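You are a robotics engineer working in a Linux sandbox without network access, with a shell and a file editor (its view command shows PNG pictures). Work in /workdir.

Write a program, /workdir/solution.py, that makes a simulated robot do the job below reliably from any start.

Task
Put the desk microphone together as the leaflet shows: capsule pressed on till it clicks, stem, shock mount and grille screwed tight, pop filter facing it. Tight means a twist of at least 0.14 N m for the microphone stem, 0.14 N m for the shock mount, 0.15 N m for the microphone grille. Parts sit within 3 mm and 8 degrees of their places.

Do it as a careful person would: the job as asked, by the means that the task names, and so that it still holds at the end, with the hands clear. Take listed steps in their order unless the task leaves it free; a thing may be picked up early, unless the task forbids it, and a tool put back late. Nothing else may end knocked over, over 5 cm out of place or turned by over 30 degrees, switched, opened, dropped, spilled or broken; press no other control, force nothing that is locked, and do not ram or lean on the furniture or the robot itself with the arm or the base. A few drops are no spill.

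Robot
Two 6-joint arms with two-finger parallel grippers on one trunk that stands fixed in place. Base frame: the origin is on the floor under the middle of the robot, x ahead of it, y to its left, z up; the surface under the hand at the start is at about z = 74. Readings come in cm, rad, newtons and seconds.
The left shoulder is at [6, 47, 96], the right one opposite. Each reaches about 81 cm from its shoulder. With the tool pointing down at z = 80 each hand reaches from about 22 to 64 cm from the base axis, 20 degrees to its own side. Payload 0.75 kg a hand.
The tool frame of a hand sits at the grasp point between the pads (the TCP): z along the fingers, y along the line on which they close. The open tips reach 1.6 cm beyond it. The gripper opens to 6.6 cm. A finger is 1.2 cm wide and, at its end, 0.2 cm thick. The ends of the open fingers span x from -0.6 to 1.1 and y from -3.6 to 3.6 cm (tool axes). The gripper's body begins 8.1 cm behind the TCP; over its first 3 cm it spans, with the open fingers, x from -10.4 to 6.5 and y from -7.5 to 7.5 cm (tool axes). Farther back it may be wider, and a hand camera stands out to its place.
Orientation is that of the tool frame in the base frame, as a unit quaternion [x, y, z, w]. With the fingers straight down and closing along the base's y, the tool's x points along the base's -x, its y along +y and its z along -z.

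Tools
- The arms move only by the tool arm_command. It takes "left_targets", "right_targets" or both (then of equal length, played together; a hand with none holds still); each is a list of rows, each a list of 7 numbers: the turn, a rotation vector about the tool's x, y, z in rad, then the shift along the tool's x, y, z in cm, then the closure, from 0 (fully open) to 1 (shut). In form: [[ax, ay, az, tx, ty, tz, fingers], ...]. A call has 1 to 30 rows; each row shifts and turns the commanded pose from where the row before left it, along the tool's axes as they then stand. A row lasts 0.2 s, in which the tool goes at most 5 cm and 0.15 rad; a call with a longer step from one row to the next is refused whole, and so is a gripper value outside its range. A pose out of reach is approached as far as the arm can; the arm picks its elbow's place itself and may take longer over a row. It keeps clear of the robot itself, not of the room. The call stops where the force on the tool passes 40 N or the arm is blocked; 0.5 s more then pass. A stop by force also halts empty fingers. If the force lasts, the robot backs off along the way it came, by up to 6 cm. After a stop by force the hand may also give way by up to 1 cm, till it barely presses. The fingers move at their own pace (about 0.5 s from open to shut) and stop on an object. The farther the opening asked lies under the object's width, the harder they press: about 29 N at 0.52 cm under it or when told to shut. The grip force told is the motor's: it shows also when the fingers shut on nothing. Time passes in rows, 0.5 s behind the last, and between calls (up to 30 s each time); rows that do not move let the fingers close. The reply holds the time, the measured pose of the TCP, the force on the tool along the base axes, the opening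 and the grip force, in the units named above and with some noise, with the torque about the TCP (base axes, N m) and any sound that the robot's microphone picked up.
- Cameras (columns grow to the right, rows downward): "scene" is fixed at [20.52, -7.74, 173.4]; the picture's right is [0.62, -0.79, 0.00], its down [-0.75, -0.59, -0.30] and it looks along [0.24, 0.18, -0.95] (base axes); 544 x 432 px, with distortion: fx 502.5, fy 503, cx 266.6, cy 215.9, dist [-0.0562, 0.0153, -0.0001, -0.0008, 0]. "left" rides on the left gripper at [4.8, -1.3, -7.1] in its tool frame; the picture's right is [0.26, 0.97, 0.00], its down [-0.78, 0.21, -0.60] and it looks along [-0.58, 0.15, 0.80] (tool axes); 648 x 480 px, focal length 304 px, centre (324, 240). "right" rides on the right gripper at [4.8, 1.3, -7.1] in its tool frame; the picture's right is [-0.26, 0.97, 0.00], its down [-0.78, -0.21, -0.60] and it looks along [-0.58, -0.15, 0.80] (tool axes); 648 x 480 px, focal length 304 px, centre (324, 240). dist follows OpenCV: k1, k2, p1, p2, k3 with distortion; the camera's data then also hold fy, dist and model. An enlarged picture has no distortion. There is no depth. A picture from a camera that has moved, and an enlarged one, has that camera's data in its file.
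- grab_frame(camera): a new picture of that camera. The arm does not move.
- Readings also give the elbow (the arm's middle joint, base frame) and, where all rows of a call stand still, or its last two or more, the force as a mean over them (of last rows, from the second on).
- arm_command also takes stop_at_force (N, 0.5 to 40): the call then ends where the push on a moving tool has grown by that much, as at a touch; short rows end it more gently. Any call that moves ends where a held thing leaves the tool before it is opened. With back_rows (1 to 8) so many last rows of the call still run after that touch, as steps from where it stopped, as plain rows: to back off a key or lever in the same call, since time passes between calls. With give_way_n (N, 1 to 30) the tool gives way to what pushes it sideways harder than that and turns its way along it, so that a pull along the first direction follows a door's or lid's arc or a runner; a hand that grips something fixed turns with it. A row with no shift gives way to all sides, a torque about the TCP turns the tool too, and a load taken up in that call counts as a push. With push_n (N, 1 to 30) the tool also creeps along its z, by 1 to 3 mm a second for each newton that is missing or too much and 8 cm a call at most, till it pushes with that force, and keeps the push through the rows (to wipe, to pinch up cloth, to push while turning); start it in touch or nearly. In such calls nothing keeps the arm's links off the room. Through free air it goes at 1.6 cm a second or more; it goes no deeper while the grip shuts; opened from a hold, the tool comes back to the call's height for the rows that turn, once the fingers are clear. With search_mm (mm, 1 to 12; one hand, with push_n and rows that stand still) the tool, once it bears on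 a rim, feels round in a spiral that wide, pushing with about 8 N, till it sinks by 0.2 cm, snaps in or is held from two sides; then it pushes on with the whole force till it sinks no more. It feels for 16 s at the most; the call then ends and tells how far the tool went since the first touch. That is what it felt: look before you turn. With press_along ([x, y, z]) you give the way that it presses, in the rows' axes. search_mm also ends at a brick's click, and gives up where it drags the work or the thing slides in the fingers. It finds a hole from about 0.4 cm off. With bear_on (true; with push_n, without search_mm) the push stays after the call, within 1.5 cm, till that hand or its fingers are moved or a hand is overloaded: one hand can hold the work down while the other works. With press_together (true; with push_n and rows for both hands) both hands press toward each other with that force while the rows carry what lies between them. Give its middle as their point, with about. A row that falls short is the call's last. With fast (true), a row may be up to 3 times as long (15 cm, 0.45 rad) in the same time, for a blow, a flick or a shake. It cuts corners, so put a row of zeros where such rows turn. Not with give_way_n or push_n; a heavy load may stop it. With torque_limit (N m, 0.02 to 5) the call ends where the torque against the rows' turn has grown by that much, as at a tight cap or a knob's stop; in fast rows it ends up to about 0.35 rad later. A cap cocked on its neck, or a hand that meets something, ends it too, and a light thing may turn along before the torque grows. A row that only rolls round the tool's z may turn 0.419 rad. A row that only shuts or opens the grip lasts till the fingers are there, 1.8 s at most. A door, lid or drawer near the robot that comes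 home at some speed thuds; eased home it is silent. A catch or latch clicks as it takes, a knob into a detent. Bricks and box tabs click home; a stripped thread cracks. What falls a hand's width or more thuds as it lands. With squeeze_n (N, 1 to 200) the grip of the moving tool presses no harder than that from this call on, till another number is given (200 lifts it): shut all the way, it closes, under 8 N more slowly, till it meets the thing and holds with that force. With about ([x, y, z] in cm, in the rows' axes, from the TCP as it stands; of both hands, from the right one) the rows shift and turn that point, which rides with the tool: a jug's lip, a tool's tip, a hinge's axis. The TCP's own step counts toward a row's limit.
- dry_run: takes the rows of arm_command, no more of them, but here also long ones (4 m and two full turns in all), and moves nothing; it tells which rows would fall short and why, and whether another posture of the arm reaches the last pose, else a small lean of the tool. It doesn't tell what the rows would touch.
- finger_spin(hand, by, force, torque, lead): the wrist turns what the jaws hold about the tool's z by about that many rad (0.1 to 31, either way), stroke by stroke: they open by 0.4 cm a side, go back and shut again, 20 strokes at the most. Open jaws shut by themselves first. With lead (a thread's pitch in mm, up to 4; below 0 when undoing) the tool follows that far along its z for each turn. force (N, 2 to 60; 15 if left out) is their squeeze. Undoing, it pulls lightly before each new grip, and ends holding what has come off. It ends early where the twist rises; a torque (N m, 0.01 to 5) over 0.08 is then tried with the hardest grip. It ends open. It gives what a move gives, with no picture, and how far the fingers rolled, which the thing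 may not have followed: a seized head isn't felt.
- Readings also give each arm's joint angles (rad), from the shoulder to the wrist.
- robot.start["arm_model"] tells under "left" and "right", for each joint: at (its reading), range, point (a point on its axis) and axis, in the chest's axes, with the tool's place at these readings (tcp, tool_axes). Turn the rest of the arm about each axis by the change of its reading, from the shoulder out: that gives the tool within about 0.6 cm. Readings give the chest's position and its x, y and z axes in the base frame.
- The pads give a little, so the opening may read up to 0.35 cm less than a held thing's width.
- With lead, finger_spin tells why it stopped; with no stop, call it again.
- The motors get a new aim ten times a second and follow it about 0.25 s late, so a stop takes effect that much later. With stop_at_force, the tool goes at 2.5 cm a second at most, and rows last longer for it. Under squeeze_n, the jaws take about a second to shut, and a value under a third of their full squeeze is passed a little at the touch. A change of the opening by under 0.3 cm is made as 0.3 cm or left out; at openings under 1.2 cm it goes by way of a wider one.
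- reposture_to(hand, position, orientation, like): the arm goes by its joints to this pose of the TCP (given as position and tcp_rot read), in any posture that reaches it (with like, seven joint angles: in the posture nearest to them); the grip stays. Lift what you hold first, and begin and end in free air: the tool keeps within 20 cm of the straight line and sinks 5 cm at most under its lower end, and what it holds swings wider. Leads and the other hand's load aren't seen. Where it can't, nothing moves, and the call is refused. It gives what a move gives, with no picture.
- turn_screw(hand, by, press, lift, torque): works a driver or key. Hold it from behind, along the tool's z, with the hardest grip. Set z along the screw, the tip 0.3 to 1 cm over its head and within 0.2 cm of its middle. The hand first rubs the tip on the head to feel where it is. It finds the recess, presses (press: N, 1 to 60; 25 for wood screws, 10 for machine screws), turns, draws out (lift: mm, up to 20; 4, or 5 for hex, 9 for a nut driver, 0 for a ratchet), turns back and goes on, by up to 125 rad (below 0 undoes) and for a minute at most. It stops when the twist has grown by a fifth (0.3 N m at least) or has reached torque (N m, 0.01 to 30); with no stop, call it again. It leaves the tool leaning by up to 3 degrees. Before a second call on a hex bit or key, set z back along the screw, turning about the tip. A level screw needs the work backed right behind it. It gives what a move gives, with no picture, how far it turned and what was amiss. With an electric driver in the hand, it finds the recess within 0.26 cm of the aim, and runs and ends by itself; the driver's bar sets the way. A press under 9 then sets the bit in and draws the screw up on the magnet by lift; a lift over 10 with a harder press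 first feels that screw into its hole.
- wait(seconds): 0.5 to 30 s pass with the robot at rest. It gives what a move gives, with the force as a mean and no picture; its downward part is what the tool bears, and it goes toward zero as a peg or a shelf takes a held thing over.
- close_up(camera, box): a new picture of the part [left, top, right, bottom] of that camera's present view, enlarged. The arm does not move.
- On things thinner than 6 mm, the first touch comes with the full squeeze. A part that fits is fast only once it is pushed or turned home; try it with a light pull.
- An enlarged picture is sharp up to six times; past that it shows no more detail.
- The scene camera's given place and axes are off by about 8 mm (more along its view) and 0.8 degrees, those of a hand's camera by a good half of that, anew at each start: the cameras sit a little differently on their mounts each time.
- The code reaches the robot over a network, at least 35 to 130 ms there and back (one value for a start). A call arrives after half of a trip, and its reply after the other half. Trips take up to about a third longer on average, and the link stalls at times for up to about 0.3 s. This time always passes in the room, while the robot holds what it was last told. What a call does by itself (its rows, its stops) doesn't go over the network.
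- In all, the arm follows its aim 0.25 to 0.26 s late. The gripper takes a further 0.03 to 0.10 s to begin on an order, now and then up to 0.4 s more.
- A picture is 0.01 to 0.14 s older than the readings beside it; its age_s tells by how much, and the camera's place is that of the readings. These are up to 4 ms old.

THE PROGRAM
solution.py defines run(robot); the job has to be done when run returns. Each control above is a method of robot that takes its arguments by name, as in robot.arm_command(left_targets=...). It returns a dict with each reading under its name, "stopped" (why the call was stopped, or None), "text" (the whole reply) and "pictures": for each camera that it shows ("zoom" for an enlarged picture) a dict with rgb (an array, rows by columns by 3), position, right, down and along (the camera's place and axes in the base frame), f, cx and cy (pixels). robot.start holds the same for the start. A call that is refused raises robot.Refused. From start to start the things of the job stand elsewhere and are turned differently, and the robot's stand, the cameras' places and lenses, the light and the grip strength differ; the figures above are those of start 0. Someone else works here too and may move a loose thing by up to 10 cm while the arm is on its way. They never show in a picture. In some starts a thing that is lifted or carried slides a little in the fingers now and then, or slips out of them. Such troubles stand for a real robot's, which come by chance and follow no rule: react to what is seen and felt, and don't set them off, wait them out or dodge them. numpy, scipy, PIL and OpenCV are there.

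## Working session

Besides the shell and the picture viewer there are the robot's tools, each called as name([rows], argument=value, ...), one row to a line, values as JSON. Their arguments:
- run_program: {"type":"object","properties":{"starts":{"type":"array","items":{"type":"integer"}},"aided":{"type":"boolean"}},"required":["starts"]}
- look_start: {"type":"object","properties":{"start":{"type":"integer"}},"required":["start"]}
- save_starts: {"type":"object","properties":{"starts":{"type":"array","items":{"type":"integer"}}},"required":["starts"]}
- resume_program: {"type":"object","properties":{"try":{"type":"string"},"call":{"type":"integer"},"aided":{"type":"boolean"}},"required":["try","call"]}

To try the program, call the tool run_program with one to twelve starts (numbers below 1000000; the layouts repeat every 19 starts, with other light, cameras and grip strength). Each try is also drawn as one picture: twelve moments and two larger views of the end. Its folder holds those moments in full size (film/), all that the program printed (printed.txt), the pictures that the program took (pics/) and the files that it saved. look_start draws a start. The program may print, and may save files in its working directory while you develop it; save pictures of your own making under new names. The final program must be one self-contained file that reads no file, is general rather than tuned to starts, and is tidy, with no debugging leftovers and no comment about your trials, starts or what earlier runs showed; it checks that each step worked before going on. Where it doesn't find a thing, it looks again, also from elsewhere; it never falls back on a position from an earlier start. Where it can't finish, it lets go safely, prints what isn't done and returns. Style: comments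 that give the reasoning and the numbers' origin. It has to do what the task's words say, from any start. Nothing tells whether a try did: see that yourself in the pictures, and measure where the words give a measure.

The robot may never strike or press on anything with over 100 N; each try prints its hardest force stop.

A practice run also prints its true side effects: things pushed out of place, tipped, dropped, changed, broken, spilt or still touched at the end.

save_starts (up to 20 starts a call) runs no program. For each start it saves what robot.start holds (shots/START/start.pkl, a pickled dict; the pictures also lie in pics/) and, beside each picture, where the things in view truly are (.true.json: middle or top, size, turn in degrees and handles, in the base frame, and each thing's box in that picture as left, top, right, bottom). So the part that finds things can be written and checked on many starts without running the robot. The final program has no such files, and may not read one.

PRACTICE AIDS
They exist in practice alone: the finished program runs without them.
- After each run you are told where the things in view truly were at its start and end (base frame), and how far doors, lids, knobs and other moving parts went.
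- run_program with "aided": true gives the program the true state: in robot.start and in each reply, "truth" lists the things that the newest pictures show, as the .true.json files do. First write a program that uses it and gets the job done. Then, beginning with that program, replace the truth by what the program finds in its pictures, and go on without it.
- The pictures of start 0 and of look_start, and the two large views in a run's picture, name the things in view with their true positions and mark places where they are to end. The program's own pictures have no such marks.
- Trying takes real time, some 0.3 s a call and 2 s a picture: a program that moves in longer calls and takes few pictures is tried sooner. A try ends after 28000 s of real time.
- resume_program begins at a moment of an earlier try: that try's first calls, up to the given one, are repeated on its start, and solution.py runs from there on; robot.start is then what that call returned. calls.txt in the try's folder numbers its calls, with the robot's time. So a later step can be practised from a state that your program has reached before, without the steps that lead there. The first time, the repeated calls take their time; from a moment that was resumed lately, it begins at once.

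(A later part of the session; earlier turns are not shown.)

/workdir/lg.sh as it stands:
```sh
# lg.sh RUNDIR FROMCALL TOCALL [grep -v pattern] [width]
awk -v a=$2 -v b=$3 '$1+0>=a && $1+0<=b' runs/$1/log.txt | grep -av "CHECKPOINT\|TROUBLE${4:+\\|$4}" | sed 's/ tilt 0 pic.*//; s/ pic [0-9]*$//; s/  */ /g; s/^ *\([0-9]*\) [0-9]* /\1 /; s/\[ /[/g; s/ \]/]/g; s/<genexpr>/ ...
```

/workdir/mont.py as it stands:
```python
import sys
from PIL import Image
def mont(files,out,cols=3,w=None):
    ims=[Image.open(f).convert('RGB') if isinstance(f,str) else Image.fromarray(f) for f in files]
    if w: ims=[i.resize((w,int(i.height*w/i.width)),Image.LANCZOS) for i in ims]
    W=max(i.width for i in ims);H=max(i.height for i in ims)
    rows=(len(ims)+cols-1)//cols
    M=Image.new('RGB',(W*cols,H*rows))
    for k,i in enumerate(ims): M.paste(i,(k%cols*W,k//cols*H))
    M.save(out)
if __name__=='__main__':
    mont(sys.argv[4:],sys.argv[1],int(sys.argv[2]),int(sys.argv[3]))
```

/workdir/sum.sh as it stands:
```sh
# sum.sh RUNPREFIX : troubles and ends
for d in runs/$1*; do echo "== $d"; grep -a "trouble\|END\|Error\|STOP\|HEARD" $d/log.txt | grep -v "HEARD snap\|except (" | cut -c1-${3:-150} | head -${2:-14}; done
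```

```bash
cd /workdir; cat src/f_plan.py src/g_hand.py
```

```text
# ---------------------------------------------------------------- choosing grips and places

# What each part goes on, how high its underside is over that one's at first touch and when home, and how far
# it may stand over its home until it is screwed or pressed.
Seat = collections.namedtuple("Seat", "support rim home rise")
SEATS = {"stem": Seat("base", 3.2, 2.2, 0.55), "mount": Seat("stem", 4.6, 3.7, 0.5),
         "body": Seat("mount", 4.4, 1.65, 0), "capsule": Seat("body", 9.15, 8.45, 0.3),
         "grille": Seat("body", 8.4, 7.85, 0.3), "foam": Seat("grille", 4.4, 0.2, 3.2),
         "post": Seat("base", 2.8, 1.3, 0), "filter": Seat("post", 11.7, 10.2, 0)}
# Where a part is carried: the height over its underside and its width there. The base is slid by its stud.
GRIPS = {"base": (3.45, 0.7), "stem": (2.6, 1.8), "mount": (3.2, 5.4), "body": (6.3, 4.1), "capsule": (1.5, 2.0),
         "grille": (2.6, 4.1), "foam": (3.0, 5.6), "post": (9.4, 1.2), "filter": (9.0, 0.7)}
KNOB, FOOT = (0.7, 2.6), (1.1, 1.7)  # the same for the stem's knob and the filter's foot
# The same for turning the screwed parts, whose axis must then be the tool's: the TCP's height when they are home.
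TWISTS = {"stem": (2.2, 2.6), "mount": (3.9, 5.4), "grille": (2.8, 4.1)}
PAD = np.array([0.5, 0, 0.6])  # the middle of the pads, in the tool frame
TWIST_AXIS = 0.25 * X  # the pads end 0.25 cm beside the roll axis, so a screw is held that much farther in
TURNS = {"base": 1, "post": 4, "filter": 2}  # how many turns about its axis leave a part alike; round ones get 24
STROKE = 2.2  # the roll joint turns screws between minus and plus this angle

Grasp = collections.namedtuple("Grasp", "tool width cost")  # the tool's pose in the part's frame
Way = collections.namedtuple("Way", "cost arm grasp pose key")  # an arm's hold on a part at a pose


def grasps(name):
    """The fingers close across the part's axis and lean along it. Steep leans serve for a part that lies;
    a thin one is then taken with the very tips, which must stay off the table, the stem also by its knob
    and the filter by its foot."""
    headings = range(0, {"base": 360, "post": 90}.get(name, 1), 15)
    most = 50 if name == "base" else 150 if name in ("mount", "capsule") else 120
    found = []
    for heading, lean in itertools.product(headings, range(-most, most + 1, 10)):
        backs = (0, 0.45, 0.85) if name in ("stem", "capsule", "post") and abs(lean) > 30 else (0,)
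        for (height, width), back in itertools.product([GRIPS[name]] + [KNOB] * (name == "stem" and lean > 60), backs):
            centre = UP * height + STUD * (name == "base")
            tool = shift(centre) @ hand_pose(heading * DEG, lean * DEG) @ shift(-PAD - UP * back)
            found.append(Grasp(tool, width, 5 * back + (heading > 0 and name == "post") / 2))
    for lean in range(40, 91, 10) if name == "filter" else ():
        tool = shift(UP * FOOT[0]) @ hand_pose(90 * DEG, lean * DEG) @ shift(-PAD - UP * 0.45)
        found.append(Grasp(tool, FOOT[1], 3))
    return found


GRASPS = {name: grasps(name) for name in GRIPS}


def opening(width):
    return min(width + 1.6, OPEN)


def seat(name, poses):
    """The part's pose when home, upright over the top of its support."""
    support, rim, home, _ = SEATS[name]
    axis = {"stem": STUD, "post": PEG}.get(name, 0)
    top = apply(poses[support], axis + UP * rim)
    return shift(top + UP * (home - rim)) @ turn(UP * bearing(poses["base" if name in ROUND else support][:2, 0]))


def assembled(base, before=None):
    """The poses of the parts that are on the base when the turn of that part comes, or at the end."""
    poses = {"base": base}
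    for name in itertools.takewhile(lambda name: name != before, ORDER):
        poses[name] = seat(name, poses)
    return poses


BUILT = assembled(np.eye(4))


def twisting_pose(arm, name, part, roll):
    """The hand upright over a screwed part, with its roll joint at that angle."""
    centre = apply(part, UP * TWISTS[name][0])
    return placed(hand_pose(arm.heading(centre) - roll), centre) @ shift(-TWIST_AXIS)


def effort(arm, T):
    """Upright hands with the camera on the near side, and joints far from their ends, are the most exact."""
    twist, bend, roll = np.moveaxis(arm.chain.angles(T), -1, 0)[3:]
    terms = [np.arccos(np.clip(-T[..., 2, 2], -1, 1)) / 0.8, twist / 1.2, roll / 2.5,
             np.maximum(0, 6 - arm.chain.spare(T)) / 3, np.maximum(0, 0.6 - bend) / 0.25]
    return np.square(terms).sum(0) + np.maximum(0, 2 * T[..., 2, 0])


def crowding(arm, T, gap, points):
    """The cost of the hand's least clearance as it comes in to T: none from 2.5 cm on, endless under 0.8."""
    least = 2.5
    for back in (0, 3, 7):
        pose = arm.chain.backed(T, back)
        least = min(least, arm.clearance(arm.chain.angles(pose), gap, points) if arm.chain.reaches(pose, 0.3) else 0)
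        if least < 0.8:
            return np.inf
    return (2.5 - least) ** 2


class Holds:
    """The ways to hold a part at a pose among these points, and to lift it straight from there.

    Their efforts are known at once, for each arm, grasp and turn about the part's axis; the dearer
    clearance is worked out only for those that come into question.
    """

    def __init__(self, arms, name, pose, points, lift=2.5):
        self.arms, self.grasps, self.known = arms, GRASPS[name], {}
        self.points = points[(norm(points - pose[:3, 3]) < 28) | (points[:, 2] > TABLE + 12)]
        count = TURNS.get(name, 24)
        self.variants = np.array([pose @ turn(UP * 2 * np.pi * k / count) for k in range(count)])
        tools = self.variants @ np.array([[grasp.tool] for grasp in self.grasps])
        # The hand points down, and closes level or, on a round part that lies, nearly so.
        slant = abs(tools[..., 2, 1])
        fitting = (tools[..., 2, 2] < -0.45) & (slant < (0.55 if name in ROUND else 0.1))
        self.efforts = np.full((2, *fitting.shape), np.inf)
        for efforts, arm in zip(self.efforts, arms):
            T = tools[fitting]
            possible = arm.chain.reaches(T) & (arm.chain.spare(shift(lift * UP) @ T) > 0.3)
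            efforts[fitting] = np.where(possible, effort(arm, T), np.inf)
        self.efforts += 5 * slant + [[grasp.cost] for grasp in self.grasps]

    def way(self, key):
        """The cheapest way for one arm and grasp."""
            arm, grasp, efforts = self.arms[key[0]], self.grasps[key[1]], self.efforts[key]
            best = Way(np.inf, arm, grasp, None, key)
            for k in np.argsort(efforts):
                if efforts[k] >= best.cost:
                    break
                cost = efforts[k] + crowding(arm, self.variants[k] @ grasp.tool, opening(grasp.width), self.points)
                if cost < best.cost:
                    best = Way(cost, arm, grasp, self.variants[k], key)
            self.known[key] = best


def cheapest(*holds, limit=np.inf):
    """The least joint cost under limit (or else inf), and the ways, of holds that share arm and grasp."""
    bounds, best = sum(one.efforts.min(-1) for one in holds), (np.inf, *[None] * len(holds))
    for key in sorted(np.ndindex(bounds.shape), key=bounds.item):
        if bounds[key] >= min(limit, best[0]):
            break
        if holds[0].way(key).cost < np.inf:
            ways = [one.way(key) for one in holds]
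            if sum(way.cost for way in ways) < min(limit, best[0]):
                best = (sum(way.cost for way in ways), *ways)
    return best


class Planner(Cell):
    """Chooses which hand takes a part and how, where the microphone is built, and where parts wait."""

    def __init__(self, robot):
        super().__init__(robot)
        self.spot = None  # where the stud is to be

    @property
    def site(self):
        """The base's pose when it has been slid to the spot."""
        return shift((self.spot - apply(self.poses["base"], STUD)) * [1, 1, 0]) @ self.poses["base"]

    def cloud(self, poses, without=()):
        return np.concatenate([self.others] + [apply(T, SKIN[name]) for name, T in poses.items() if name not in without])

    def holds(self, name, pose=None, poses=None):
        """The holds on the part where it is, or at that pose, with the others where they are, or at poses."""
        return Holds(self.arms, name, self.poses[name] if pose is None else pose, self.cloud(poses or self.poses, [name]))

    def seatings(self, name, poses):
        """The holds in which the part can be seated."""
        lift = SEATS[name].rim - SEATS[name].home + 1.5
        return Holds(self.arms, name, seat(name, poses), self.cloud(poses, [name]), lift)

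    def steadying(self, poses):
        """The cost and the tool pose of the left hand's hold on the body: level, between mount and grille."""
        centre, points, options = poses["body"][:3, 3] + 5.3 * UP, self.cloud(poses, ROUND[:5]), []
        for aside in np.arange(-40, 41, 10) * DEG:
            T = placed(hand_pose(self.left.heading(centre) + aside, 88 * DEG), centre) @ shift(-0.4 * X)
            options.append((effort(self.left, T) / 10 + crowding(self.left, T, OPEN, points), T))
        return min(options, key=lambda option: option[0])

    def hindrance(self, site):
        """A function that tells how far points lie outside the base's lane and the hands' room round the stud."""
        base, stud = self.poses["base"], apply(site, STUD)
        rim = apply(base, SKIN["base"][SKIN["base"][:, 2] < 0.3])[:, :2]
        lane = KDTree(np.linspace(rim, rim + (site - base)[:2, 3], 20).reshape(-1, 2))
        return lambda points: np.minimum(lane.query(points[:, :2])[0] - 1.8, norm((points - stud)[:, :2]) - 9)

    def in_the_way(self, site):
        outside = self.hindrance(site)
        return [name for name in ROUND
                if name not in self.built and outside(apply(self.poses[name], SKIN[name])).min() < 0]

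    def choose_site(self):
        """The right hand must stand upright over the grille with room to turn, the left reach the body from
        the side, and the post and filter come straight from their board. Few parts should have to be moved."""
        base, sites = self.poses["base"], []
        racked = {name: self.poses[name] for name in RACKED if name in self.poses and name not in self.built}
        fixed = self.cloud(racked)
        for spot in [apply(base, STUD), *grid(np.arange(31, 50, 2), np.arange(-20, 7, 2))]:
            site = shift((spot - apply(base, STUD)) * [1, 1, 0]) @ base
            spare = self.right.chain.spare(twisting_pose(self.right, "grille", assembled(site)["grille"], 0))
            way = norm(site[:3, 3] - base[:3, 3])
            if spare > 2.5 and self.hindrance(site)(fixed[fixed[:, 2] < TABLE + 4]).min(initial=1) > 0:
                sites.append((len(self.in_the_way(site)) + way / 15 + (max(0, 7 - spare) / 3) ** 2, site))
        picks = {name: Holds(self.arms, name, racked[name], self.cloud(racked, [name, "post"]))
                 for name in racked.keys() - {"board"}}
        best = (np.inf, None)
        for cost, site in sorted(sites, key=lambda one: one[0]):
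            if cost + 2 > best[0]:  # the holds cost this much at the least
                break
            poses = assembled(site)
            if "grille" not in self.fast:
                twists = [twisting_pose(self.right, "stem", poses["stem"], roll) for roll in np.linspace(-1, 1, 9) * STROKE]
                cost += 2 * max(crowding(self.right, T, OPEN, fixed) for T in twists) + self.steadying(poses | racked)[0]
            for name, holds in picks.items():
                if cost < best[0]:
                    seatings = self.seatings(name, assembled(site, name))
                    cost += min(cheapest(holds, seatings, limit=20)[0], cheapest(seatings)[0] + 20)
            best = min(best, (cost, site), key=lambda one: one[0])
        if best[1] is None:
            raise Trouble("there is no room to build the microphone")
        self.spot = apply(best[1], STUD)

    def leg(self, handle):
        """A hold on that part of the microphone and how far it can slide it toward the site, the farther the better."""
        holds, points = self.holds(handle), self.obstacles(without=self.built)
        way = (self.site - self.poses["base"])[:3, 3]
        steps, best = np.linspace(0, way, int(norm(way) / 3) + 2), (np.inf, None, None)
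        for key in sorted(np.ndindex(holds.efforts.shape[:2]), key=holds.efforts.min(-1).item):
            if holds.efforts[key].min() + 3 >= best[0]:
                break
            worst, arm, grasp, pose, _ = pick = holds.way(key)
            for k, step in enumerate(steps[1:] if worst < np.inf else [], 1):
                T = shift(step) @ pose @ grasp.tool
                worst = max(worst, effort(arm, T) + crowding(arm, T, opening(grasp.width), points))
                if worst + 3 >= best[0]:
                    break
                best = min(best, ((worst + 3) * (len(steps) - 1) / k, pick, step), key=lambda one: one[0])
        if best[1] is None:
            raise Trouble("no hand can slide the base")
        return best[1:]

    def onward(self, name):
        """The poses of all parts when this one's turn comes."""
        return self.poses | assembled(self.site, name)

    def carriage(self, name, pose=None):
        """The cost, the pick and the put of taking the part to its seat in one hold, when its turn comes."""
        later = self.onward(name)
        return cheapest(self.holds(name, pose, later), self.seatings(name, later))

    def spots(self, name, near):
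        """Free spots for the part: near that place, with room round them, and about 48 cm from a shoulder,
        where that hand can lean any way."""
        spots = grid(np.arange(29, 57, 3), np.arange(-35, 30, 3)) + UP * TABLE
        room = KDTree(self.cloud(self.poses, [name])[:, :2]).query(spots[:, :2])[0]
        room = np.minimum(room - 2.5, self.hindrance(self.site)(spots)) - RADIUS[name]
        reach = np.min([abs(norm((spots - arm.chain.shoulder)[:, :2]) - 48) for arm in self.arms], 0)
        order = np.argsort(norm(spots - near) / 20 + reach / 6 + np.maximum(0, 5 - room) / 2)
        return spots[order[room[order] > 0.5]]

    def staging(self, name):
        """A pick and a put that stand the part on a free spot, or else lay it there so that it can be stood up."""
        picks, later, spots = self.holds(name), self.onward(name), self.spots(name, self.poses[name][:3, 3])
        seatings, best = self.seatings(name, later), (np.inf, None, None)
        for rank, spot in enumerate(spots[:80:2]):
            pose = resting(name, spot)
            cost, pick, put = cheapest(picks, self.holds(name, pose), limit=best[0] - rank / 4)
            if cost < np.inf:
                cost += rank / 4 + min(30, cheapest(self.holds(name, pose, later), seatings, limit=30)[0])
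                best = min(best, (cost, pick, put), key=lambda one: one[0])
        for spot in spots[:20:2] if best[1] is None else []:
            standing = self.holds(name, resting(name, spot))
            for heading in np.arange(0, 360, 15) * DEG:
                lying = self.holds(name, resting(name, spot, heading, LYING[name]))
                cost, pick, put = cheapest(picks, lying, limit=best[0])
                if cost < np.inf:
                    cost += cheapest(lying, standing, limit=best[0] - cost)[0]
                    best = min(best, (cost, pick, put), key=lambda one: one[0])
        if best[1] is None:
            raise Trouble(f"no hand can set the {name} down anywhere")
        return best[1:]


# ---------------------------------------------------------------- handling parts

class Handler(Planner):
    """Takes parts, sets them down and slides the base, each time guided by the hand's own camera."""

    def find(self, arm, name, guess, doubt, turned=0.1):
        """The pose of a loose part that should be about doubt (cm) and turned (rad) from the guess."""
        tilting = 0.02 if name in RACKED else 0.01
        yawing = 0.001 if name in ROUND and abs(guess[2, 2]) > 0.5 else turned
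        fit = best_fit(self.look(arm).behind(self.pieces([name])), SHAPES[name], guess,
                       [tilting, tilting, yawing, doubt, doubt, 0.25], shift(middle(name, guess)))
        if fit.quality < 0.42:
            self.refuted.append((name, middle(name, guess)))
            raise Trouble(f"the {name} is not where it was expected")
        self.poses[name] = fit.pose
        return fit.pose

    def sight(self, picture, turned=0.06):
        """Find all that is fast as one shape; it may have turned about the stud by about that much (rad)."""
        base = levelled("base", self.poses["base"])
        solids = [solid.moved(BUILT[name]) for name in self.fast for solid in SHAPES[name]]
        fit = best_fit(picture.behind(self.pieces(self.fast)), solids, base, [0.01, 0.01, turned, 0.4, 0.4, 0.25],
                       shift(apply(base, STUD)))
        if fit.quality < 0.35:
            raise Trouble("the microphone is not where it was")
        self.poses |= {name: fit.pose @ BUILT[name] for name in self.built}

    def measure(self, arm):
        """Find how the load sits in the fingers; returns the picture, with the load as a thing in the way.

        The pads centre it and square it up, but it may slide between them and pivot about y.
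        """
        name, T, picture = arm.load, arm.pose, self.look(arm)
        planned = inverse(arm.way.grasp.tool)
        guess = T @ shift(PAD - apply(planned @ inverse(arm.held), PAD)) @ planned  # as planned, but slid as last seen
        solids = SHAPES[name]
        if name == "foam":  # it narrows as a whole between the fingers
            solids = [solid.moved(np.diag([1, arm.read("finger_gap") / GRIPS[name][1], 1, 1])) for solid in solids]
        fit, pivoted = (best_fit(picture, solids, guess, [0.003, pivot, 0.003, slide, 0.08, slide], T @ shift(PAD))
                        for pivot, slide in ((0.015, 0.3), (0.15, 0.5)))
        if pivoted.quality > fit.quality + 0.1:  # one picture tells a pivot to 3 degrees only, so it must be plain
            fit = pivoted
        if fit.quality < 0.35 or arm.read("finger_gap") < 0.3:
            raise Trouble(f"the {name} is not in the fingers")
        arm.held = inverse(T) @ fit.pose
        return picture.behind([(solid, fit.pose) for solid in SHAPES[name]])

    def close_on(self, arm, name, width):
        """Foam would be squashed flat by the full force, so it is only narrowed by 0.3 cm."""
        if abs(arm.fingers(width - 0.3 if name == "foam" else 0) - width) > 0.6:
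            raise Trouble(f"the fingers have missed the {name}")

    def grip(self, name, way):
        """Close the fingers on a loose part, finding it anew twice on the way in."""
        arm, tool, pose = way.arm, way.grasp.tool, way.pose
        self.use(arm)
        arm.fingers(opening(way.grasp.width))
        self.travel(arm, arm.chain.angles(arm.chain.backed(pose @ tool, 7)))
        pose = self.find(arm, name, pose, 0.8)
        for back in (6.5, 3.5):
            arm.glide(arm.chain.backed(pose @ tool, back), 1.5)
        arm.glide(self.find(arm, name, pose, 0.3, 0.04) @ tool)
        self.close_on(arm, name, way.grasp.width)

    def take(self, name, way):
        arm = way.arm
        self.grip(name, way)
        arm.load, arm.way, arm.held = name, way, inverse(way.grasp.tool)
        del self.poses[name]
        arm.glide(shift(2.5 * UP) @ arm.pose, 0.7)  # straight up, which frees a part from its peg
        self.measure(arm)

    def let_go(self, arm, gap, back=4):
        """Stop pushing, so that the hand doesn't spring when it opens, and back away."""
        arm.ease()
        arm.fingers(gap)
        arm.load = None
        arm.glide(arm.chain.backed(arm.pose, back), 1.4)

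    def put(self, way):
        """Set the load down on the table."""
        arm, name = way.arm, way.arm.load
        self.travel(arm, arm.chain.angles(shift(2.5 * UP) @ way.pose @ way.grasp.tool))
        self.measure(arm)
        goal = way.pose @ inverse(arm.held)
        arm.glide(shift(0.8 * UP) @ goal)
        arm.lower(goal, 1.2)
        self.let_go(arm, opening(way.grasp.width))
        self.poses[name] = way.pose
        self.find(arm, name, way.pose, 0.5)
        arm.move(arm.chain.backed(arm.pose, 3))

    def arrange(self, urgent):
        """Move the parts that stand in the way, or that no easy hold takes to their seats. If an urgent one
        can't be taken, its close neighbours are moved first; the others wait for their turn."""
        moves = collections.Counter()
        for _ in range(16):
            loose = [name for name in ORDER if name not in self.built and (name in urgent or not self.racked(name))]
            hindering = self.in_the_way(self.site)
            todo = [name for name in loose
                    if name in hindering or self.carriage(name)[0] >= (10 if moves[name] < 2 else np.inf)]
            costs = {name: cheapest(self.holds(name))[0] for name in loose}
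            name = min((name for name in todo if costs[name] < np.inf), key=costs.get, default=None)
            if name is None:
                stuck = next((name for name in todo if name in urgent + hindering), None)
                if stuck is None:
                    return
                gaps = {name: norm((self.poses[name] - self.poses[stuck])[:2, 3])
                        for name in loose if costs[name] < np.inf and not moves[name]}
                name = min(gaps, key=gaps.get, default=None)
                if gaps.get(name, np.inf) > 16:
                    self.refuted.append((stuck, middle(stuck, self.poses[stuck])))
                    raise Trouble(f"no hand can get at the {stuck}")
            moves[name] += 1
            pick, put = self.staging(name)
            self.take(name, pick)
            self.put(put)
        raise Trouble("the parts can't be laid out within reach")

    def racked(self, name):
        return name in RACKED and self.poses[name][2, 3] > TABLE + 0.6 and self.poses[name][2, 2] > 0.9

    def slide(self):
        """Slide the base to the site by its stud, or by what is screwed on it: it is heavier than a hand may lift."""
        handle = self.fast[:3][-1]
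        for _ in range(6):
            if norm((self.site - self.poses["base"])[:2, 3]) < 1.5:
                self.spot = apply(self.poses["base"], STUD)
                return
            way, step = self.leg(handle)
            arm = way.arm
            self.grip(handle, way)
            start, aim = arm.pose, step
            for _ in range(4):  # against the base's friction the hand trails by up to 3 cm, so it aims beyond
                arm.follow(arm.line(shift(aim) @ start, 0.8), touching=True)
                gone = (arm.pose - start)[:3, 3] * [1, 1, 0]
                if norm(step - gone) < 0.6:
                    break
                aim = aim + step - gone
            self.poses |= {name: shift(gone) @ self.poses[name] for name in self.built}
            self.let_go(arm, opening(way.grasp.width), 7)
            self.sight(self.look(arm), 0.3)  # it swings round behind the stud
        raise Trouble("the base doesn't come to its place")
```

```bash
cd /workdir; cat src/h_join.py src/i_job.py
```

```text
# ---------------------------------------------------------------- joining parts

def rolls(angle, step):
    """Rows that roll the tool by that angle, in steps of at most that size."""
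    count = int(abs(angle) / step) + 1
    return [np.r_[0, 0, angle / count, 0, 0, 0]] * count


class Fitter(Handler):
    """Seats the parts and makes them fast."""

    def __init__(self, robot):
        super().__init__(robot)
        self.turned = collections.Counter()  # how far each screwed part has been turned since it was seated

    def inspect(self, picture, name):
        """Find the microphone, and then the part by itself, since it has play or may not be home.

        A part that sits askew, on the rim or beside its seat counts as loose again, at the pose found.
        """
        self.sight(picture)
        rise = 0 if name in self.fast else SEATS[name].rise
        home, picture = seat(name, self.poses), picture.behind(self.pieces([name]))
        fit, askew = (best_fit(picture, SHAPES[name], shift(0.6 * rise * UP) @ home,
                               [tilt, tilt, 0.01, aside, aside, up + rise / 3])
                      for tilt, aside, up in ((0.015, 0.12, 0.08), (0.2, 0.5, 0.7)))
        off = difference(home, askew.pose)
        amiss = norm(off[:2]) > 8 * DEG or norm(off[3:5]) > 0.35 or off[5] > rise + 0.35
        if name not in self.fast and amiss and askew.quality > max(0.5, fit.quality + 0.12):
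            self.built, self.poses[name] = self.fast.copy(), askew.pose
            raise Askew(f"the {name} sits askew")
        if fit.quality < 0.4:
            raise Trouble(f"the {name} is not on its seat")
        self.poses[name] = fit.pose

    def tap(self, arm, goal, spot, rim, deepest):
        """Rise, come down over the spot and feel for the seat. The friction in the joints is steady only after
        some way in one direction, hence the run-up. Returns the height reached."""
        arm.move(shift(spot + UP * (rim + 1.1)) @ goal)
        if (arm.pose - goal)[2, 3] < rim + 0.4:
            return -np.inf  # a thread has caught and holds the hand down
        arm.move(shift(spot + UP * (rim + 0.45)) @ goal)
        return arm.lower(shift(spot) @ goal, deepest)

    def feel(self, arm, name, goal):
        """Tap at the likeliest spots round the goal, where the part touches its seat, until it sinks in."""
        rim, needed = 0.0, 0.8
        if SEATS[name].rim - SEATS[name].home < 1.2:
            # These sink in by 0.3 to 0.6 cm, no more than the eye errs; a tap beside the hole tells the rim's height.
            rim, needed = self.tap(arm, goal, 0.5 * goal[:3, 1], 0.3, 1.2), 0.2
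        spots = grid(*[np.linspace(-0.6, 0.6, 31)] * 2)
        belief = np.exp(-0.5 * (norm(spots) / 0.2) ** 2)
        for _ in range(8):
            if self.tap(arm, goal, spots[belief.argmax()], rim, needed + 0.1 - rim) < rim - needed:
                return True
            # A part finds its hole from about 0.15 cm off, so the hole is unlikely to be that near to this tap.
            belief *= 1 - 0.9 * np.exp(-(norm((spots - (arm.pose - goal)[:3, 3])[:, :2]) / 0.15) ** 4)
        return False

    def aim(self, arm, spin):
        """The tool pose at which the load, turned by spin about its axis, just touches its seat."""
        name = arm.load
        return shift(UP * (SEATS[name].rim - SEATS[name].home)) @ seat(name, self.poses) @ spin @ inverse(arm.held)

    def line_up(self, arm, spin):
        """Come down to 1.5 cm over the seat, seeing load and seat in the same pictures; returns the aim."""
        name, support = arm.load, SEATS[arm.load].support
        for height in (2.2, 1.5):
            goal = self.aim(arm, spin)
            aside = 0 * UP
            if name in ("foam", "filter"):  # these hide their seats, so the look is from 5 cm off, away from the stud
                aside = goal[:3, 1] * np.copysign(5, goal[:3, 1] @ self.poses["base"][:3, :3] @ PEG) * [1, 1, 0]
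            arm.glide(arm.chain.within(shift(height * UP + aside) @ goal, 0.3))
            if support == "base":
                self.sight(self.measure(arm))
            else:
                self.inspect(self.measure(arm), support)
        goal = self.aim(arm, spin)
        arm.glide(shift(1.5 * UP) @ goal)
        return goal

    def insert(self, name, way):
        """Carry the load to its seat, let it sink in as far as it goes under a few newtons, and let go."""
        arm, depth = way.arm, SEATS[name].rim - SEATS[name].home
        spin = turn(UP * (bearing(way.pose[:, 0]) - bearing(seat(name, self.poses)[:, 0])))
        self.travel(arm, arm.chain.angles(arm.chain.within(shift(3.5 * UP) @ self.aim(arm, spin), 0.3)))
        for _ in range(4):
            goal = self.line_up(arm, spin)
            if name == "foam" or self.feel(arm, name, goal):  # the foam centres itself on the grille's dome
                break
        else:
            arm.glide(shift(2.5 * UP) @ goal)
            raise Trouble(f"the {name} doesn't find its seat")
        if name == "foam":
            arm.lower(goal, depth + 0.5, 0.35)
        else:
            arm.ease()
            arm.lower(arm.pose, depth, 0.4)
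        self.let_go(arm, opening(way.grasp.width))
        self.poses[name], self.turned[name] = seat(name, self.poses), 0
        self.built.append(name)
        self.inspect(self.look(arm), name)
        arm.move(arm.chain.backed(arm.pose, 3))

    def come_over(self, name, tool):
        """Bring the open right hand over a seated part; tool gives its pose for the work from the part's."""
        arm = self.right
        self.travel(arm, arm.chain.angles(arm.chain.backed(tool(self.poses[name]), 5)))
        self.inspect(self.look(arm), name)
        arm.glide(arm.chain.backed(tool(self.poses[name]), 4))

    def steady_body(self):
        """The body turns freely in the mount, so the left hand holds it while the grille is screwed on."""
        arm = self.left
        self.use(arm)
        cost, T = self.steadying(self.poses)
        if cost == np.inf:
            raise Trouble("the left hand can't get at the body")
        arm.fingers(OPEN)
        self.travel(arm, arm.chain.angles(arm.chain.backed(T, 7)))
        for back in (4, 0):
            before = middle("body", self.poses["body"])
            self.inspect(self.look(arm), "body")
            T = shift(middle("body", self.poses["body"]) - before) @ T
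            arm.glide(arm.chain.backed(T, back))
        self.close_on(arm, "body", GRIPS["body"][1])

    def twist(self, arm):
        """The torque against tightening (N m)."""
        return -np.dot(arm.read("wrist_torque"), arm.pose[:3, 2])

    def stroke(self, arm):
        """Roll on to the stroke's end; tells whether the thread has come tight on the way.

        A free thread takes up to 0.1 N m and the reading errs by 0.05, so tight is 0.35 N m, which leaves
        well over the 0.15 asked. Or it is 0.25 N m kept up for 0.3 rad: then the base turns, or the pads slip.
        """
        while arm.q[5] < STROKE - 0.1:
            if arm.send(rolls(min(STROKE - arm.q[5], 2.8), 0.1), torque_limit=0.18, about=TWIST_AXIS.tolist()):
                twists = []
                while len(twists) < 10 or (len(twists) < 30 and max(twists[-3:]) > 0.17):
                    arm.send(rolls(0.02, 0.1))
                    twists.append(self.twist(arm))
                    if np.mean(twists[-2:]) > 0.35 or sum(twist > 0.25 for twist in twists) >= 15:
                        return True
        return False

    def screw(self, name):
        """Turn the part home in strokes of 0.7 turns; the threads take three to five turns."""
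        arm, width = self.right, TWISTS[name][1]

        def tool(pose):  # from above, heights are seen best on the whole microphone
            return twisting_pose(arm, name, placed(pose, np.r_[pose[:2, 3], seat(name, self.poses)[2, 3]]), -STROKE)

        if name == "grille":
            self.steady_body()
        else:
            self.use(arm)
        arm.fingers(opening(width))
        self.come_over(name, tool)
        for _ in range(10):
            arm.glide(tool(self.poses[name]))
            self.inspect(self.look(arm), name)  # each stroke may shove the base a little
            arm.glide(tool(self.poses[name]))
            arm.ease()
            self.close_on(arm, name, width)
            tight = self.stroke(arm)
            self.turned[name] += arm.q[5] + STROKE
            if tight:
                break
            arm.fingers(opening(width))
            arm.send(rolls(-STROKE - arm.q[5], 0.4))
        self.let_go(arm, opening(width), 5)
        if name == "grille":
            self.let_go(self.left, OPEN, 7)
        self.sight(self.look(arm), 0.25)  # the base turns along once the thread is tight
        if not tight:
            raise Trouble(f"the {name} doesn't come tight")

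    def press(self, name, forces):
        """Press the part down with the shut fingertips, harder and harder until it clicks."""
        arm = self.right

        def tool(pose):  # the middle of the fingertips, on the axis of the seat and as high as the part's top
            top = seat(name, self.poses)[:3, 3] * [1, 1, 0] + UP * (pose[2, 3] + HEIGHT[name])
            return placed(hand_pose(arm.heading(top)), top) @ shift([-PAD[0], 0, -1.6])

        self.use(arm)
        arm.fingers(OPEN)
        self.come_over(name, tool)
        arm.fingers(0)
        arm.glide(shift(1.2 * UP) @ tool(self.poses[name]))
        goal = tool(seat(name, self.poses))
        arm.lower(goal, 0.8)
        for force in forces:
            if not arm.clicked:
                arm.send([np.zeros(6)] * 5, push_n=force)
        arm.forget_slack()
        arm.glide(shift(3 * UP) @ arm.pose)
        arm.fingers(OPEN)
        self.inspect(self.look(arm), name)

    def fasten(self, name):
        """The body, the post and the filter just rest on their seats."""
        if name in TWISTS:
            self.screw(name)
        elif name == "capsule":
            self.press(name, (10, 16, 20, 24, 27, 30, 30))  # it takes 20 to 24 N
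            if not any(arm.clicked for arm in self.arms):
                raise Trouble("the capsule doesn't click")
        elif name == "foam":
            self.press(name, (6,))
            if (self.poses[name] - seat(name, self.poses))[2, 3] > 0.35:
                raise Trouble("the foam is not all the way down")
        self.fast.append(name)
        for arm in self.arms:
            arm.clicked = False


# ---------------------------------------------------------------- the job

class Job(Fitter):
    """The steps in their order, and what is done when one fails."""

    explored = False

    def calibrate(self):
        """Look at the base from ten sides and rolls with each hand; returns those pictures, truly placed."""
        calibration = self.calibration = Calibration(self.arms, levelled("base", self.poses["base"]))
        shots = []
        for arm in self.arms:
            self.use(arm)
            pictures, count = [], 0
            for k, roll in enumerate((0, 70, 140, 100, 30, -40, -110, -140, -70, 0)):
                view = (0, 25, -25)[k % 3], (20, 45)[k % 2], roll, (26, 32, 32, 26)[k % 4]
                for picture in self.view(arm, calibration.base()[:3, 3], *view):
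                    span = 0.24 if count == 0 else 0.12 if count < 4 else 0.04  # the aim gets surer with each view
                    guess = sighted(picture, SHAPES["base"], calibration.base(), span)
                    fit = Fit(picture, SHAPES["base"], guess, [0.15] * 3 + [3] * 3, 0.7)
                    pictures.append(picture)
                    shots.append((arm, arm.q - arm.errors[:6], picture))
                    if fit.quality > 0.5:
                        calibration.add_base(arm, picture, fit)
                        count += 1
            if count < 6:
                raise Trouble(f"the {arm.side} hand doesn't see the base well enough")
            calibration.add_fingers(arm, pictures)
        for arm, q, picture in shots:
            T = arm.chain.tool(q + arm.errors[:6])
            picture.pose, picture.blockers = T @ arm.on_mount(arm.errors), finger_pieces(T, OPEN)
        return [picture for _, _, picture in shots]

    def search(self, names, pictures):
        """Find these parts; those that don't show may have fallen over, and are then looked for from elsewhere."""
        self.identify(names, pictures)
        for aside in (None, 25, -25):
            missing = [name for name in names if name not in self.poses]
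            if missing and aside:
                pictures[1:1] = self.sweep(aside)
            self.identify(missing, pictures[:7], fallen=True)
        if "rack" in self.poses:
            rack = self.poses.pop("rack")
            self.poses |= {name: rack @ T for name, T in RACKED.items()}

    def require(self, names):
        for name in names:
            if name not in self.poses:
                self.refuted.clear()  # a look that failed may have been wrong
                raise Trouble(f"the {name} is nowhere to be seen")

    def explore(self):
        """Find the base, calibrate the arms on it, then find the other parts and map what else stands about."""
        self.poses = {}
        self.search(["base"], [self.overview()])
        self.require(["base"])
        pictures, scene, before = self.calibrate(), self.overview(), self.poses["base"]
        score, after = self.judge("base", before, [scene])
        if score < 0.4 or norm(difference(before, after)[2:5] * [7, 1, 1]) > 0.5:
            raise Trouble("the base has been moved during the calibration")
        self.scene = scene.pose = self.calibration.base() @ inverse(before) @ self.scene
        self.poses["base"] = self.calibration.base()
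        pictures = [scene] + self.sweep() + pictures
        self.search(["rack", *ROUND], pictures)
        self.chart(pictures)
        self.explored = True

    def check_seat(self, name):
        """Look from the side whether the part is on its seat, askew on it, or not there."""
        self.use(self.right)
        self.poses[name] = seat(name, self.poses)
        pictures = self.view(self.right, middle(name, self.poses[name]), lean=45, distance=26)
        del self.poses[name]
        with contextlib.suppress(Trouble):
            for picture in pictures:
                self.inspect(picture, name)
                self.built.append(name)

    def survey(self):
        """Check on every part, and search for those that are not where they were."""
        pictures = [self.overview()] + self.sweep()
        for name in [name for name in self.poses if name not in self.built[1:]]:
            score, pose = self.judge(name, self.poses[name], pictures)
            if score < 0.3 or norm(middle(name, pose) - middle(name, self.poses[name])) > 1.2:
                del self.poses[name]
        self.poses = {name: T for name, T in self.poses.items() if name not in self.built[1:]}
        self.search(["base"], pictures)
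        self.require(["base"])
        self.built = self.fast.copy()
        self.poses |= {name: self.poses["base"] @ BUILT[name] for name in self.built}
        for name in ORDER[len(self.fast) - 1:][:1]:  # the part in work may or may not be on its seat
            if name not in self.poses or self.poses[name][2, 3] > TABLE + 1.6:
                self.check_seat(name)
        missing = [name for name in ORDER if name not in self.poses]
        self.search(["rack"] * (not RACKED.keys() & self.poses.keys()) + missing, pictures)
        self.others = self.others[self.outside_parts(self.others)]

    def prepare(self, name):
        """Have the microphone where the hands can do this step, and the part where one hold takes it to its seat."""
        if (self.spot is None or norm((self.site - self.poses["base"])[:2, 3]) > 3
                or name not in self.built and cheapest(self.seatings(name, self.onward(name)))[0] == np.inf):
            self.choose_site()
            self.arrange([])
            self.slide()
        if name not in self.built and self.carriage(name)[0] >= 10:
            self.arrange([name])

    def work(self):
        self.require(ORDER)
        for name in ORDER[len(self.fast) - 1:]:
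            for _ in range(4):
                with contextlib.suppress(Askew):  # then the part is simply taken off and put on again
                    self.prepare(name)
                    if name not in self.built:
                        _, pick, put = self.carriage(name)
                        self.take(name, pick)
                        self.insert(name, put)
                    self.fasten(name)
                    break
                self.recover()
            else:
                raise Trouble(f"the {name} doesn't sit straight")
        self.use(None)

    def unload(self, arm):
        """Set the load down on a free spot, in whatever stance the present hold allows, or else where it is."""
        name = arm.load
        ways = (self.holds(name, resting(name, spot, *stance)).way(arm.way.key)
                for spot in self.spots(name, arm.pose[:3, 3])[:12] for stance in stances(name, True)[::3])
        try:
            self.put(next(way for way in ways if way.cost < np.inf))
        except (Trouble, StopIteration):
            if arm.load and arm.read("finger_gap") > 0.3:
                arm.lower(arm.pose, arm.pose[2, 3] - TABLE)

    def recover(self):
        """Get both hands empty and clear, whatever they were doing."""
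        for arm in reversed(self.arms):
            if arm.load and arm.read("finger_gap") > 0.3:
                self.unload(arm)
            if abs(arm.q - self.homes[arm]).max() > 0.1:
                self.let_go(arm, opening(arm.read("finger_gap")))
        self.use(None)
        for arm in self.arms:
            arm.fingers(OPEN)

    def persist(self):
        """After any trouble, let go, look at everything again and go on from what is found."""
        for attempt in range(16):
            try:
                if attempt:
                    self.recover()
                if not self.explored:
                    self.explore()
                elif attempt:
                    self.survey()
                return self.work()
            except (Trouble, self.robot.Refused) as trouble:
                print(f"Looking again: {trouble}.")
        with contextlib.suppress(Trouble, self.robot.Refused):
            self.recover()
        print("Not done:", ", ".join(name for name in ORDER if name not in self.fast) or "taking the hands away")


def run(robot):
    Job(robot).persist()
```

```bash
cd /workdir; sh sum.sh 057 40; sh lg.sh 057_start1 300 400
```

```text
== runs/057_start0
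  91   190    STOP stopped in row 1 (right hand): the held thing left the tool; the commanded pose is now the measured one
 877  1268    STOP stopped in row 1 (right hand): the held thing left the tool; the commanded pose is now the measured one
1052  1481 END ['base', 'stem', 'mount', 'body', 'capsule', 'grille', 'foam', 'post', 'filter'] cpu 233 real 1116 mem 501
== runs/057_start1
 378   648 !! trouble: the mount sits askew
 391   673 !! trouble: the mount is not where it was expected
 421   720 !! trouble: the mount is not on its seat
 427   748 !! trouble: the mount is not where it was expected
 457   795 !! trouble: the mount is not on its seat
 486   913 !! trouble: the mount is nowhere to be seen
 515   974 !! trouble: the mount is not on its seat
 544  1088 !! trouble: the mount is nowhere to be seen
 573  1151 !! trouble: the mount is not on its seat
 605  1278 !! trouble: the mount is not where it was expected
 635  1325 !! trouble: the mount is not on its seat
 664  1443 !! trouble: the mount is nowhere to be seen
 693  1506 !! trouble: the mount is not on its seat
 709  1529 !! trouble: the fingers have missed the mount
 739  1577 !! trouble: the mount is not on its seat
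 755  1600 !! trouble: the fingers have missed the mount
 785  1649 !! trouble: the mount is not on its seat
 803  1675 !! trouble: the fingers have missed the mount
 833  1723 !! trouble: the mount is not on its seat
 839  1750 !! trouble: the mount is not where it was expected
 869  1797 !! trouble: the mount is not on its seat
 910  1931 !! trouble: the fingers have missed the mount
 940  1978 !! trouble: the mount is not on its seat
 955  2008 !! trouble: the fingers have missed the mount
 985  2053 !! trouble: the mount is not on its seat
 990  2075 !! trouble: the mount is not where it was expected
1019  2120 !! trouble: the mount is not on its seat
1048  2239 !! trouble: the mount is nowhere to be seen
1077  2302 !! trouble: the mount is not on its seat
1106  2421 !! trouble: the mount is nowhere to be seen
1135  2484 !! trouble: the mount is not on its seat
1150  2514 !! trouble: the fingers have missed the mount
1159  2527 END ['base', 'stem'] cpu 672 real 1875 mem 475
== runs/057_start2
 832  1246    STOP stopped in row 1 (right hand): the held thing left the tool; the commanded pose is now the measured one
1020  1457 END ['base', 'stem', 'mount', 'body', 'capsule', 'grille', 'foam', 'post', 'filter'] cpu 225 real 1096 mem 449
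== runs/057_start3
  90   223 !! trouble: the grille is not where it was expected
 122   272 !! trouble: the stem sits askew
 165   331 !! trouble: the stem is not where it was expected
 197   382 !! trouble: the stem sits askew
 201   396 !! trouble: the stem is not where it was expected
 233   446 !! trouble: the stem sits askew
 237   460 !! trouble: the stem is not where it was expected
 269   510 !! trouble: the stem sits askew
 273   524 !! trouble: the stem is not where it was expected
 305   575 !! trouble: the stem sits askew
 313   592 !! trouble: the stem is not where it was expected
 345   642 !! trouble: the stem sits askew
 349   657 !! trouble: the stem is not where it was expected
 381   708 !! trouble: the stem is not on its seat
 497   888    STOP stopped in row 6 (right hand): the held thing left the tool; the commanded pose is now the measured one
 497   888 !! trouble: the right hand was stopped on its way
 529   938 !! trouble: the stem is not on its seat
1114  1807    STOP stopped in row 1 (right hand): the held thing left the tool; the commanded pose is now the measured one
1170  1863 !! trouble: the foam sits askew
1194  1900    STOP stopped in row 1 (right hand): the held thing left the tool; the commanded pose is now the measured one
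1247  1948 !! trouble: the foam sits askew
1269  1982    STOP stopped in row 1 (right hand): the held thing left the tool; the commanded pose is now the measured one
1271  1984    STOP stopped in row 1 (right hand): the held thing left the tool; the commanded pose is now the measured one
1282  1993 !! trouble: the grille is not on its seat
1283  2002    HEARD thud
1284  2002 !! trouble: the foam is not in the fingers
1329  2068 !! trouble: the foam is not on its seat
1356  2145    STOP stopped in row 1 (right hand): the held thing left the tool; the commanded pose is now the measured one
1369  2161 !! trouble: the grille is not on its seat
1467  2269 !! trouble: the foam is not on its seat
1518  2409 !! trouble: the foam is not in the fingers
1521  2419 !! trouble: the foam is not in the fingers
1562  2483 !! trouble: the foam is not on its seat
1615  2627 !! trouble: the foam is not in the fingers
1618  2636 !! trouble: the foam is not in the fingers
1660  2700 !! trouble: the foam is not on its seat
1711  2840 !! trouble: the foam is not in the fingers
1714  2849 !! trouble: the foam is not in the fingers
1755  2911 !! trouble: the foam is not on its seat
1808  3056 !! trouble: the foam is not in the fingers
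305 sight built q0.98 d [0. 0.1 -8.1] [0.5 -0.38 0.01] err [-0.16 -0.04 0.01]
305 GRIP mount l lean30 c2.8 at[67.5 20.9 74.] q[-0.4 1.1 0.9 0.1 0.7 -0.3]
311 find mount q0.79 d [-0.1 -0.4 -0.] [0.2 0.27 0.11] err [-0.18 0.52 0.12]
315 find mount q0.72 d [0. -0.1 -0.] [0.02 0.04 0.01] err [-0.16 0.55 0.13]
320 gap 5.67
325 meas mount q0.78 d [0. 0.1 -0.] [-0.07 0.08 0.07] err [-0.19 0.5 0.08]
325 measL mount q0.78 d [0. 0.1 -0.] [-0.07 0.08 0.07] err [-0.19 0.5 0.08]
325 INSERT mount l lean30 c0.7 at[30.9 -3.7 79.9] q[-1.1 0.6 1.5 -0.3 0.5 0.6]
331 meas mount q0.79 d [0.1 0. -0.] [0. 0.01 -0.] err [0.02 -0.13 -0.07]
331 measL mount q0.80 d [0.2 0. -0.] [0. 0.01 -0.] err [0.02 -0.13 -0.07]
331 sight built q0.74 d [-0.2 0. -0.4] [0.09 0.01 0.02] err [-0.07 -0.03 0.02]
331 insp stem q0.70 d [0. -0.4 0.] [-0.01 0.07 0.04] err [-0.04 -0.03 0.06]
331 inspL stem q0.75 d [-1.8 -1.5 0.] [-0.01 0.08 0.19] err [-0.08 0.07 0.21]
333 meas mount q0.79 d [0.2 0. -0.] [-0. 0.01 -0.] err [0.02 -0.07 -0.02]
333 measL mount q0.79 d [0.2 0. -0.] [-0. 0.01 -0.] err [0.02 -0.07 -0.02]
333 sight built q0.76 d [-0.3 0. -0.3] [0.01 0.06 0.07] err [-0.06 0.04 0.07]
333 insp stem q0.75 d [-0.3 -0.6 0.] [0.01 0.02 0.02] err [-0.02 0.03 0.08]
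333 inspL stem q0.80 d [-1.5 -1.3 0.] [0.01 0.01 0.1] err [-0.04 0.07 0.16]
338 tap [0.49 0.09] at [0.65 -0.14 0.17] F [1.4, -1.2, -0.8]
344 tap [0. 0.] at [0.03 -0.1 -0.31] F [-0.3, 0.8, 0.3]
349 lowered -0.28 of 0.9 F [-4.6, 8.2, 10.7]
349 let go left mount [31.87 -4.09 80.31] F [-4.6, 8.2, 10.7]
355 sight built q0.81 d [-0.4 0.1 0.1] [0.04 -0.08 0.05] err [-0.02 -0.03 0.05]
355 insp mount q0.84 d [-0.3 -0.1 0.] [0.04 -0.12 0.07] err [0.08 -0.07 -0.08]
355 inspL mount q0.86 d [-0.3 -0.1 0.] [0.05 -0.13 0.07] err [0.08 -0.07 -0.08]
362 sight built q1.00 d [0. 0. 0.4] [0. 0.01 0.1] err [-0.02 -0.02 0.1]
362 insp mount q0.75 d [0.2 0.5 0.] [0. -0.04 0.03] err [0.06 -0.04 -0.07]
362 inspL mount q0.77 d [0.2 1.1 -0.] [-0.05 -0.04 0.] err [0.03 -0.04 -0.1]
369 sight built q0.87 d [0.1 0.1 0.1] [-0. 0.03 0.] err [-0.02 0. 0.]
369 insp mount q0.78 d [0.1 0.2 -0.] [0.03 -0.03 0.1] err [0.08 -0.02 -0.09]
369 inspL mount q0.78 d [0.1 0.6 -0.1] [0. -0.03 0.09] err [0.06 -0.02 -0.11]
371 close mount [0.17 0.1 1.24]
374 stroke False end 0.05 roll 2.19 gap 5.46 [32.43 -4.21 84.14] F [0.7, 0.1, 6.8] []
378 sight built q0.90 d [0.1 0.1 -0.1] [0.01 -0.03 0.03] err [-0.01 -0.03 0.03]
378 insp mount q0.26 d [0.2 0.2 -0.] [0.02 -0.07 -0.23] err [8.28 -2.09 5.81] tilt 54
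378 inspL mount q0.54 d [-2.2 -40.6 -0.] [-0.17 0.54 0.92] err [6.66 -1.4 6.42] tilt 54
378 !! trouble: the mount sits askew
378 let go right None None F [-0.4, -1.1, -0.6]
387 GRIP mount r lean31 c1.3 at[31.7 -3.5 81.1] q[1.3 0.6 1.6 -0.7 0.9 1.7]
391 find mount q0.30 d [-0. -0. 0.] [-0.74 -0.26 -0.06] err [5.92 -1.65 6.36] tilt 54
391 !! trouble: the mount is not where it was expected
391 let go right None None F [-1.0, -1.1, 0.8]
```

```bash
cd /workdir; ls runs/057_start1; ls runs/057_start1/pics | sed -n 60,130p | tr '\n' ' '; sed -n 368,380p runs/057_start1/calls.txt | cut -c1-260; grep -a "close\|stroke" runs/057_start0/log.txt | cut -c1-170 | head -50
```

```text
calls.txt
film
film.png
fits
log.txt
pics
printed.txt
solution.py
state_1056.pkl
state_111.pkl
state_1114.pkl
state_1136.pkl
state_144.pkl
state_171.pkl
state_218.pkl
state_305.pkl
state_356.pkl
state_387.pkl
state_400.pkl
state_422.pkl
state_436.pkl
state_494.pkl
state_552.pkl
state_602.pkl
state_614.pkl
state_672.pkl
state_694.pkl
state_718.pkl
state_740.pkl
state_76.pkl
state_764.pkl
state_786.pkl
state_812.pkl
state_834.pkl
state_848.pkl
state_898.pkl
state_919.pkl
state_941.pkl
state_964.pkl
state_986.pkl
state_998.pkl
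075_zoom.png 076_zoom.json 076_zoom.png 077_zoom.json 077_zoom.png 078_zoom.json 078_zoom.png 079_zoom.json 079_zoom.png 080_zoom.json 080_zoom.png 082_left.json 082_left.png 085_left.json 085_left.png 087_left.json 087_left.png 091_right.json 091_right.png 093_right.json 093_right.png 096_right.json 096_right.png 097_scene.json 097_scene.png 1004_left.json 1004_left.png 1019_zoom.json 1019_zoom.png 1020_zoom.json 1020_zoom.png 1021_zoom.json 1021_zoom.png 1022_zoom.json 1022_zoom.png 1023_zoom.json 1023_zoom.png 1024_zoom.json 1024_zoom.png 1026_left.json 1026_left.png 1028_left.json 1028_left.png 1030_left.json 1030_left.png 1033_right.json 1033_right.png 1035_right.json 1035_right.png 1037_right.json 1037_right.png 1039_right.json 1039_right.png 103_left.json 103_left.png 1040_scene.json 1040_scene.png 1044_left.json 1044_left.png 1053_zoom.json 1053_zoom.png 1054_zoom.json 1054_zoom.png 1055_zoom.json 1055_zoom.png 1056_zoom.json 1056_zoom.png 1057_zoom.json 1057_zoom.png 1058_zoom.json 1058_zoom.png 368 628.0 s arm_command
369 628.1 s grab_frame
370 631.2 s arm_command
371 632.0 s arm_command
372 633.5 s arm_command
373 639.6 s arm_command
374 643.6 s arm_command
375 644.5 s arm_command
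376 647.3 s arm_command
377 648.0 s arm_command
378 648.1 s grab_frame
379 651.4 s arm_command
380 652.2 s arm_command
 265   412    close stem [ 0.29  0.04 -0.78]
 268   423    stroke False end 0.03 roll 2.20 gap 2.44 [33.33 -3.92 78.05] F [-1.2, -0.1, 2.9] []
 274   431    close stem [ 0.24  0.09 -0.33]
 277   442    stroke False end -0.02 roll 2.20 gap 2.61 [33.28 -3.81 78.37] F [-0.1, 1.6, 3.3] []
 283   451    close stem [ 0.17  0.03 -0.28]
 286   462    stroke False end 0.05 roll 2.20 gap 2.44 [33.37 -3.37 78.36] F [1.5, 5.0, -0.2] []
 292   471    close stem [ 0.13  0.07 -0.22]
 295   482    stroke False end 0.04 roll 2.20 gap 2.49 [33.65 -3.44 78.37] F [2.4, 5.9, -0.1] []
 301   490    close stem [0.18 0.15 0.17]
 304   501    stroke False end 0.05 roll 2.20 gap 2.44 [34.11 -3.12 78.72] F [2.9, 5.8, -0.4] []
 310   510    close stem [0.31 0.09 0.32]
 342   543    stroke True end 0.35 roll 2.05 gap 2.44 [34.29 -3.31 78.72] F [0.9, 0.1, 2.2] [-0.02, 0.17, 0.25, 0.25, 0.25, 0.25, 0.21, 0.26, 0.34, 0.35, 0.34, 0.3, 0.3, 
 469   685    close mount [ 0.29 -0.03  1.17]
 472   697    stroke False end 0.07 roll 2.19 gap 5.48 [34.17 -3.32 83.42] F [0.0, -0.8, 0.9] []
 478   705    close mount [0.18 0.11 1.69]
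 481   717    stroke False end 0.05 roll 2.20 gap 5.59 [34.57 -3.12 83.92] F [2.0, 3.5, 0.6] []
 487   726    close mount [0.32 0.04 1.78]
 490   738    stroke False end 0.01 roll 2.19 gap 5.57 [34.61 -3.13 83.89] F [1.7, 1.3, 2.1] []
 496   746    close mount [ 0.19 -0.18  1.66]
 499   758    stroke False end 0.06 roll 2.20 gap 5.68 [34.69 -2.95 83.77] F [0.3, 1.4, 1.0] []
 505   767    close mount [ 0.31 -0.1   1.94]
 508   778    stroke False end 0.02 roll 2.20 gap 5.5 [34.43 -2.97 83.96] F [-0.2, 1.7, 1.3] []
 514   787    close mount [ 0.3  -0.18  2.13]
 517   799    stroke False end 0.17 roll 2.18 gap 5.67 [34.52 -3.14 84.1 ] F [1.0, 1.8, 0.2] []
 523   808    close mount [ 0.45 -0.15  1.94]
 537   819    stroke True end 0.46 roll -1.98 gap 5.65 [34.13 -3.2  83.79] F [2.8, 2.2, 3.8] [-0.17, 0.02, 0.23, 0.22, 0.25, 0.26, 0.24, 0.26, 0.27, 0.25, 0.29, 0.46]
 783  1112    close body [ 1.02 -0.02  0.01]
 798  1135    close grille [ 0.22 -0.09  0.16]
 801  1147    stroke False end 0.05 roll 2.20 gap 3.98 [34.56 -3.32 91.96] F [0.7, 2.5, 2.7] []
 807  1156    close grille [ 0.2  -0.14  0.44]
 810  1168    stroke False end 0.01 roll 2.20 gap 4.09 [34.56 -3.35 92.2 ] F [0.7, 3.9, 1.7] []
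 816  1177    close grille [ 0.3  -0.16  0.57]
 819  1189    stroke False end 0.04 roll 2.20 gap 3.97 [34.53 -3.48 92.32] F [1.8, 3.0, 2.8] []
 825  1199    close grille [ 0.11 -0.14  0.27]
 828  1210    stroke False end 0.04 roll 2.20 gap 4.01 [34.48 -3.25 91.96] F [1.7, 5.8, 1.2] []
 834  1220    close grille [0.21 0.12 0.84]
 848  1234    stroke True end 0.44 roll -0.86 gap 4.08 [34.47 -3.34 92.46] F [-0.3, 0.1, 0.6] [-0.11, 0.03, 0.2, 0.27, 0.26, 0.31, 0.28, 0.31, 0.28, 0.23, 0.35, 0.44]
```

```bash
cd /workdir; ls runs/057_start1/pics | grep "^3[5-9].*png" | tr '\n' ' '; cd runs/057_start1/pics; python3 ../../../mont.py ../../../tmp/m.png 3 520 354_left.png 361_right.png 368_right.png 377_right.png 390_right.png
```

```text
350_left.png 354_left.png 364_left.png 371_left.png 373_left.png 395_left.png Traceback (most recent call last):
  File "/workdir/runs/057_start1/pics/../../../mont.py", line 12, in <module>
    mont(sys.argv[4:],sys.argv[1],int(sys.argv[2]),int(sys.argv[3]))
    ~~~~^^^^^^^^^^^^^^^^^^^^^^^^^^^^^^^^^^^^^^^^^^^^^^^^^^^^^^^^^^^^
  File "/workdir/runs/057_start1/pics/../../../mont.py", line 4, in mont
    ims=[Image.open(f).convert('RGB') if isinstance(f,str) else Image.fromarray(f) for f in files]
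         ~~~~~~~~~~^^^
    fp = builtins.open(filename, "rb")
FileNotFoundError: [Errno 2] No such file or directory: '361_right.png'
```

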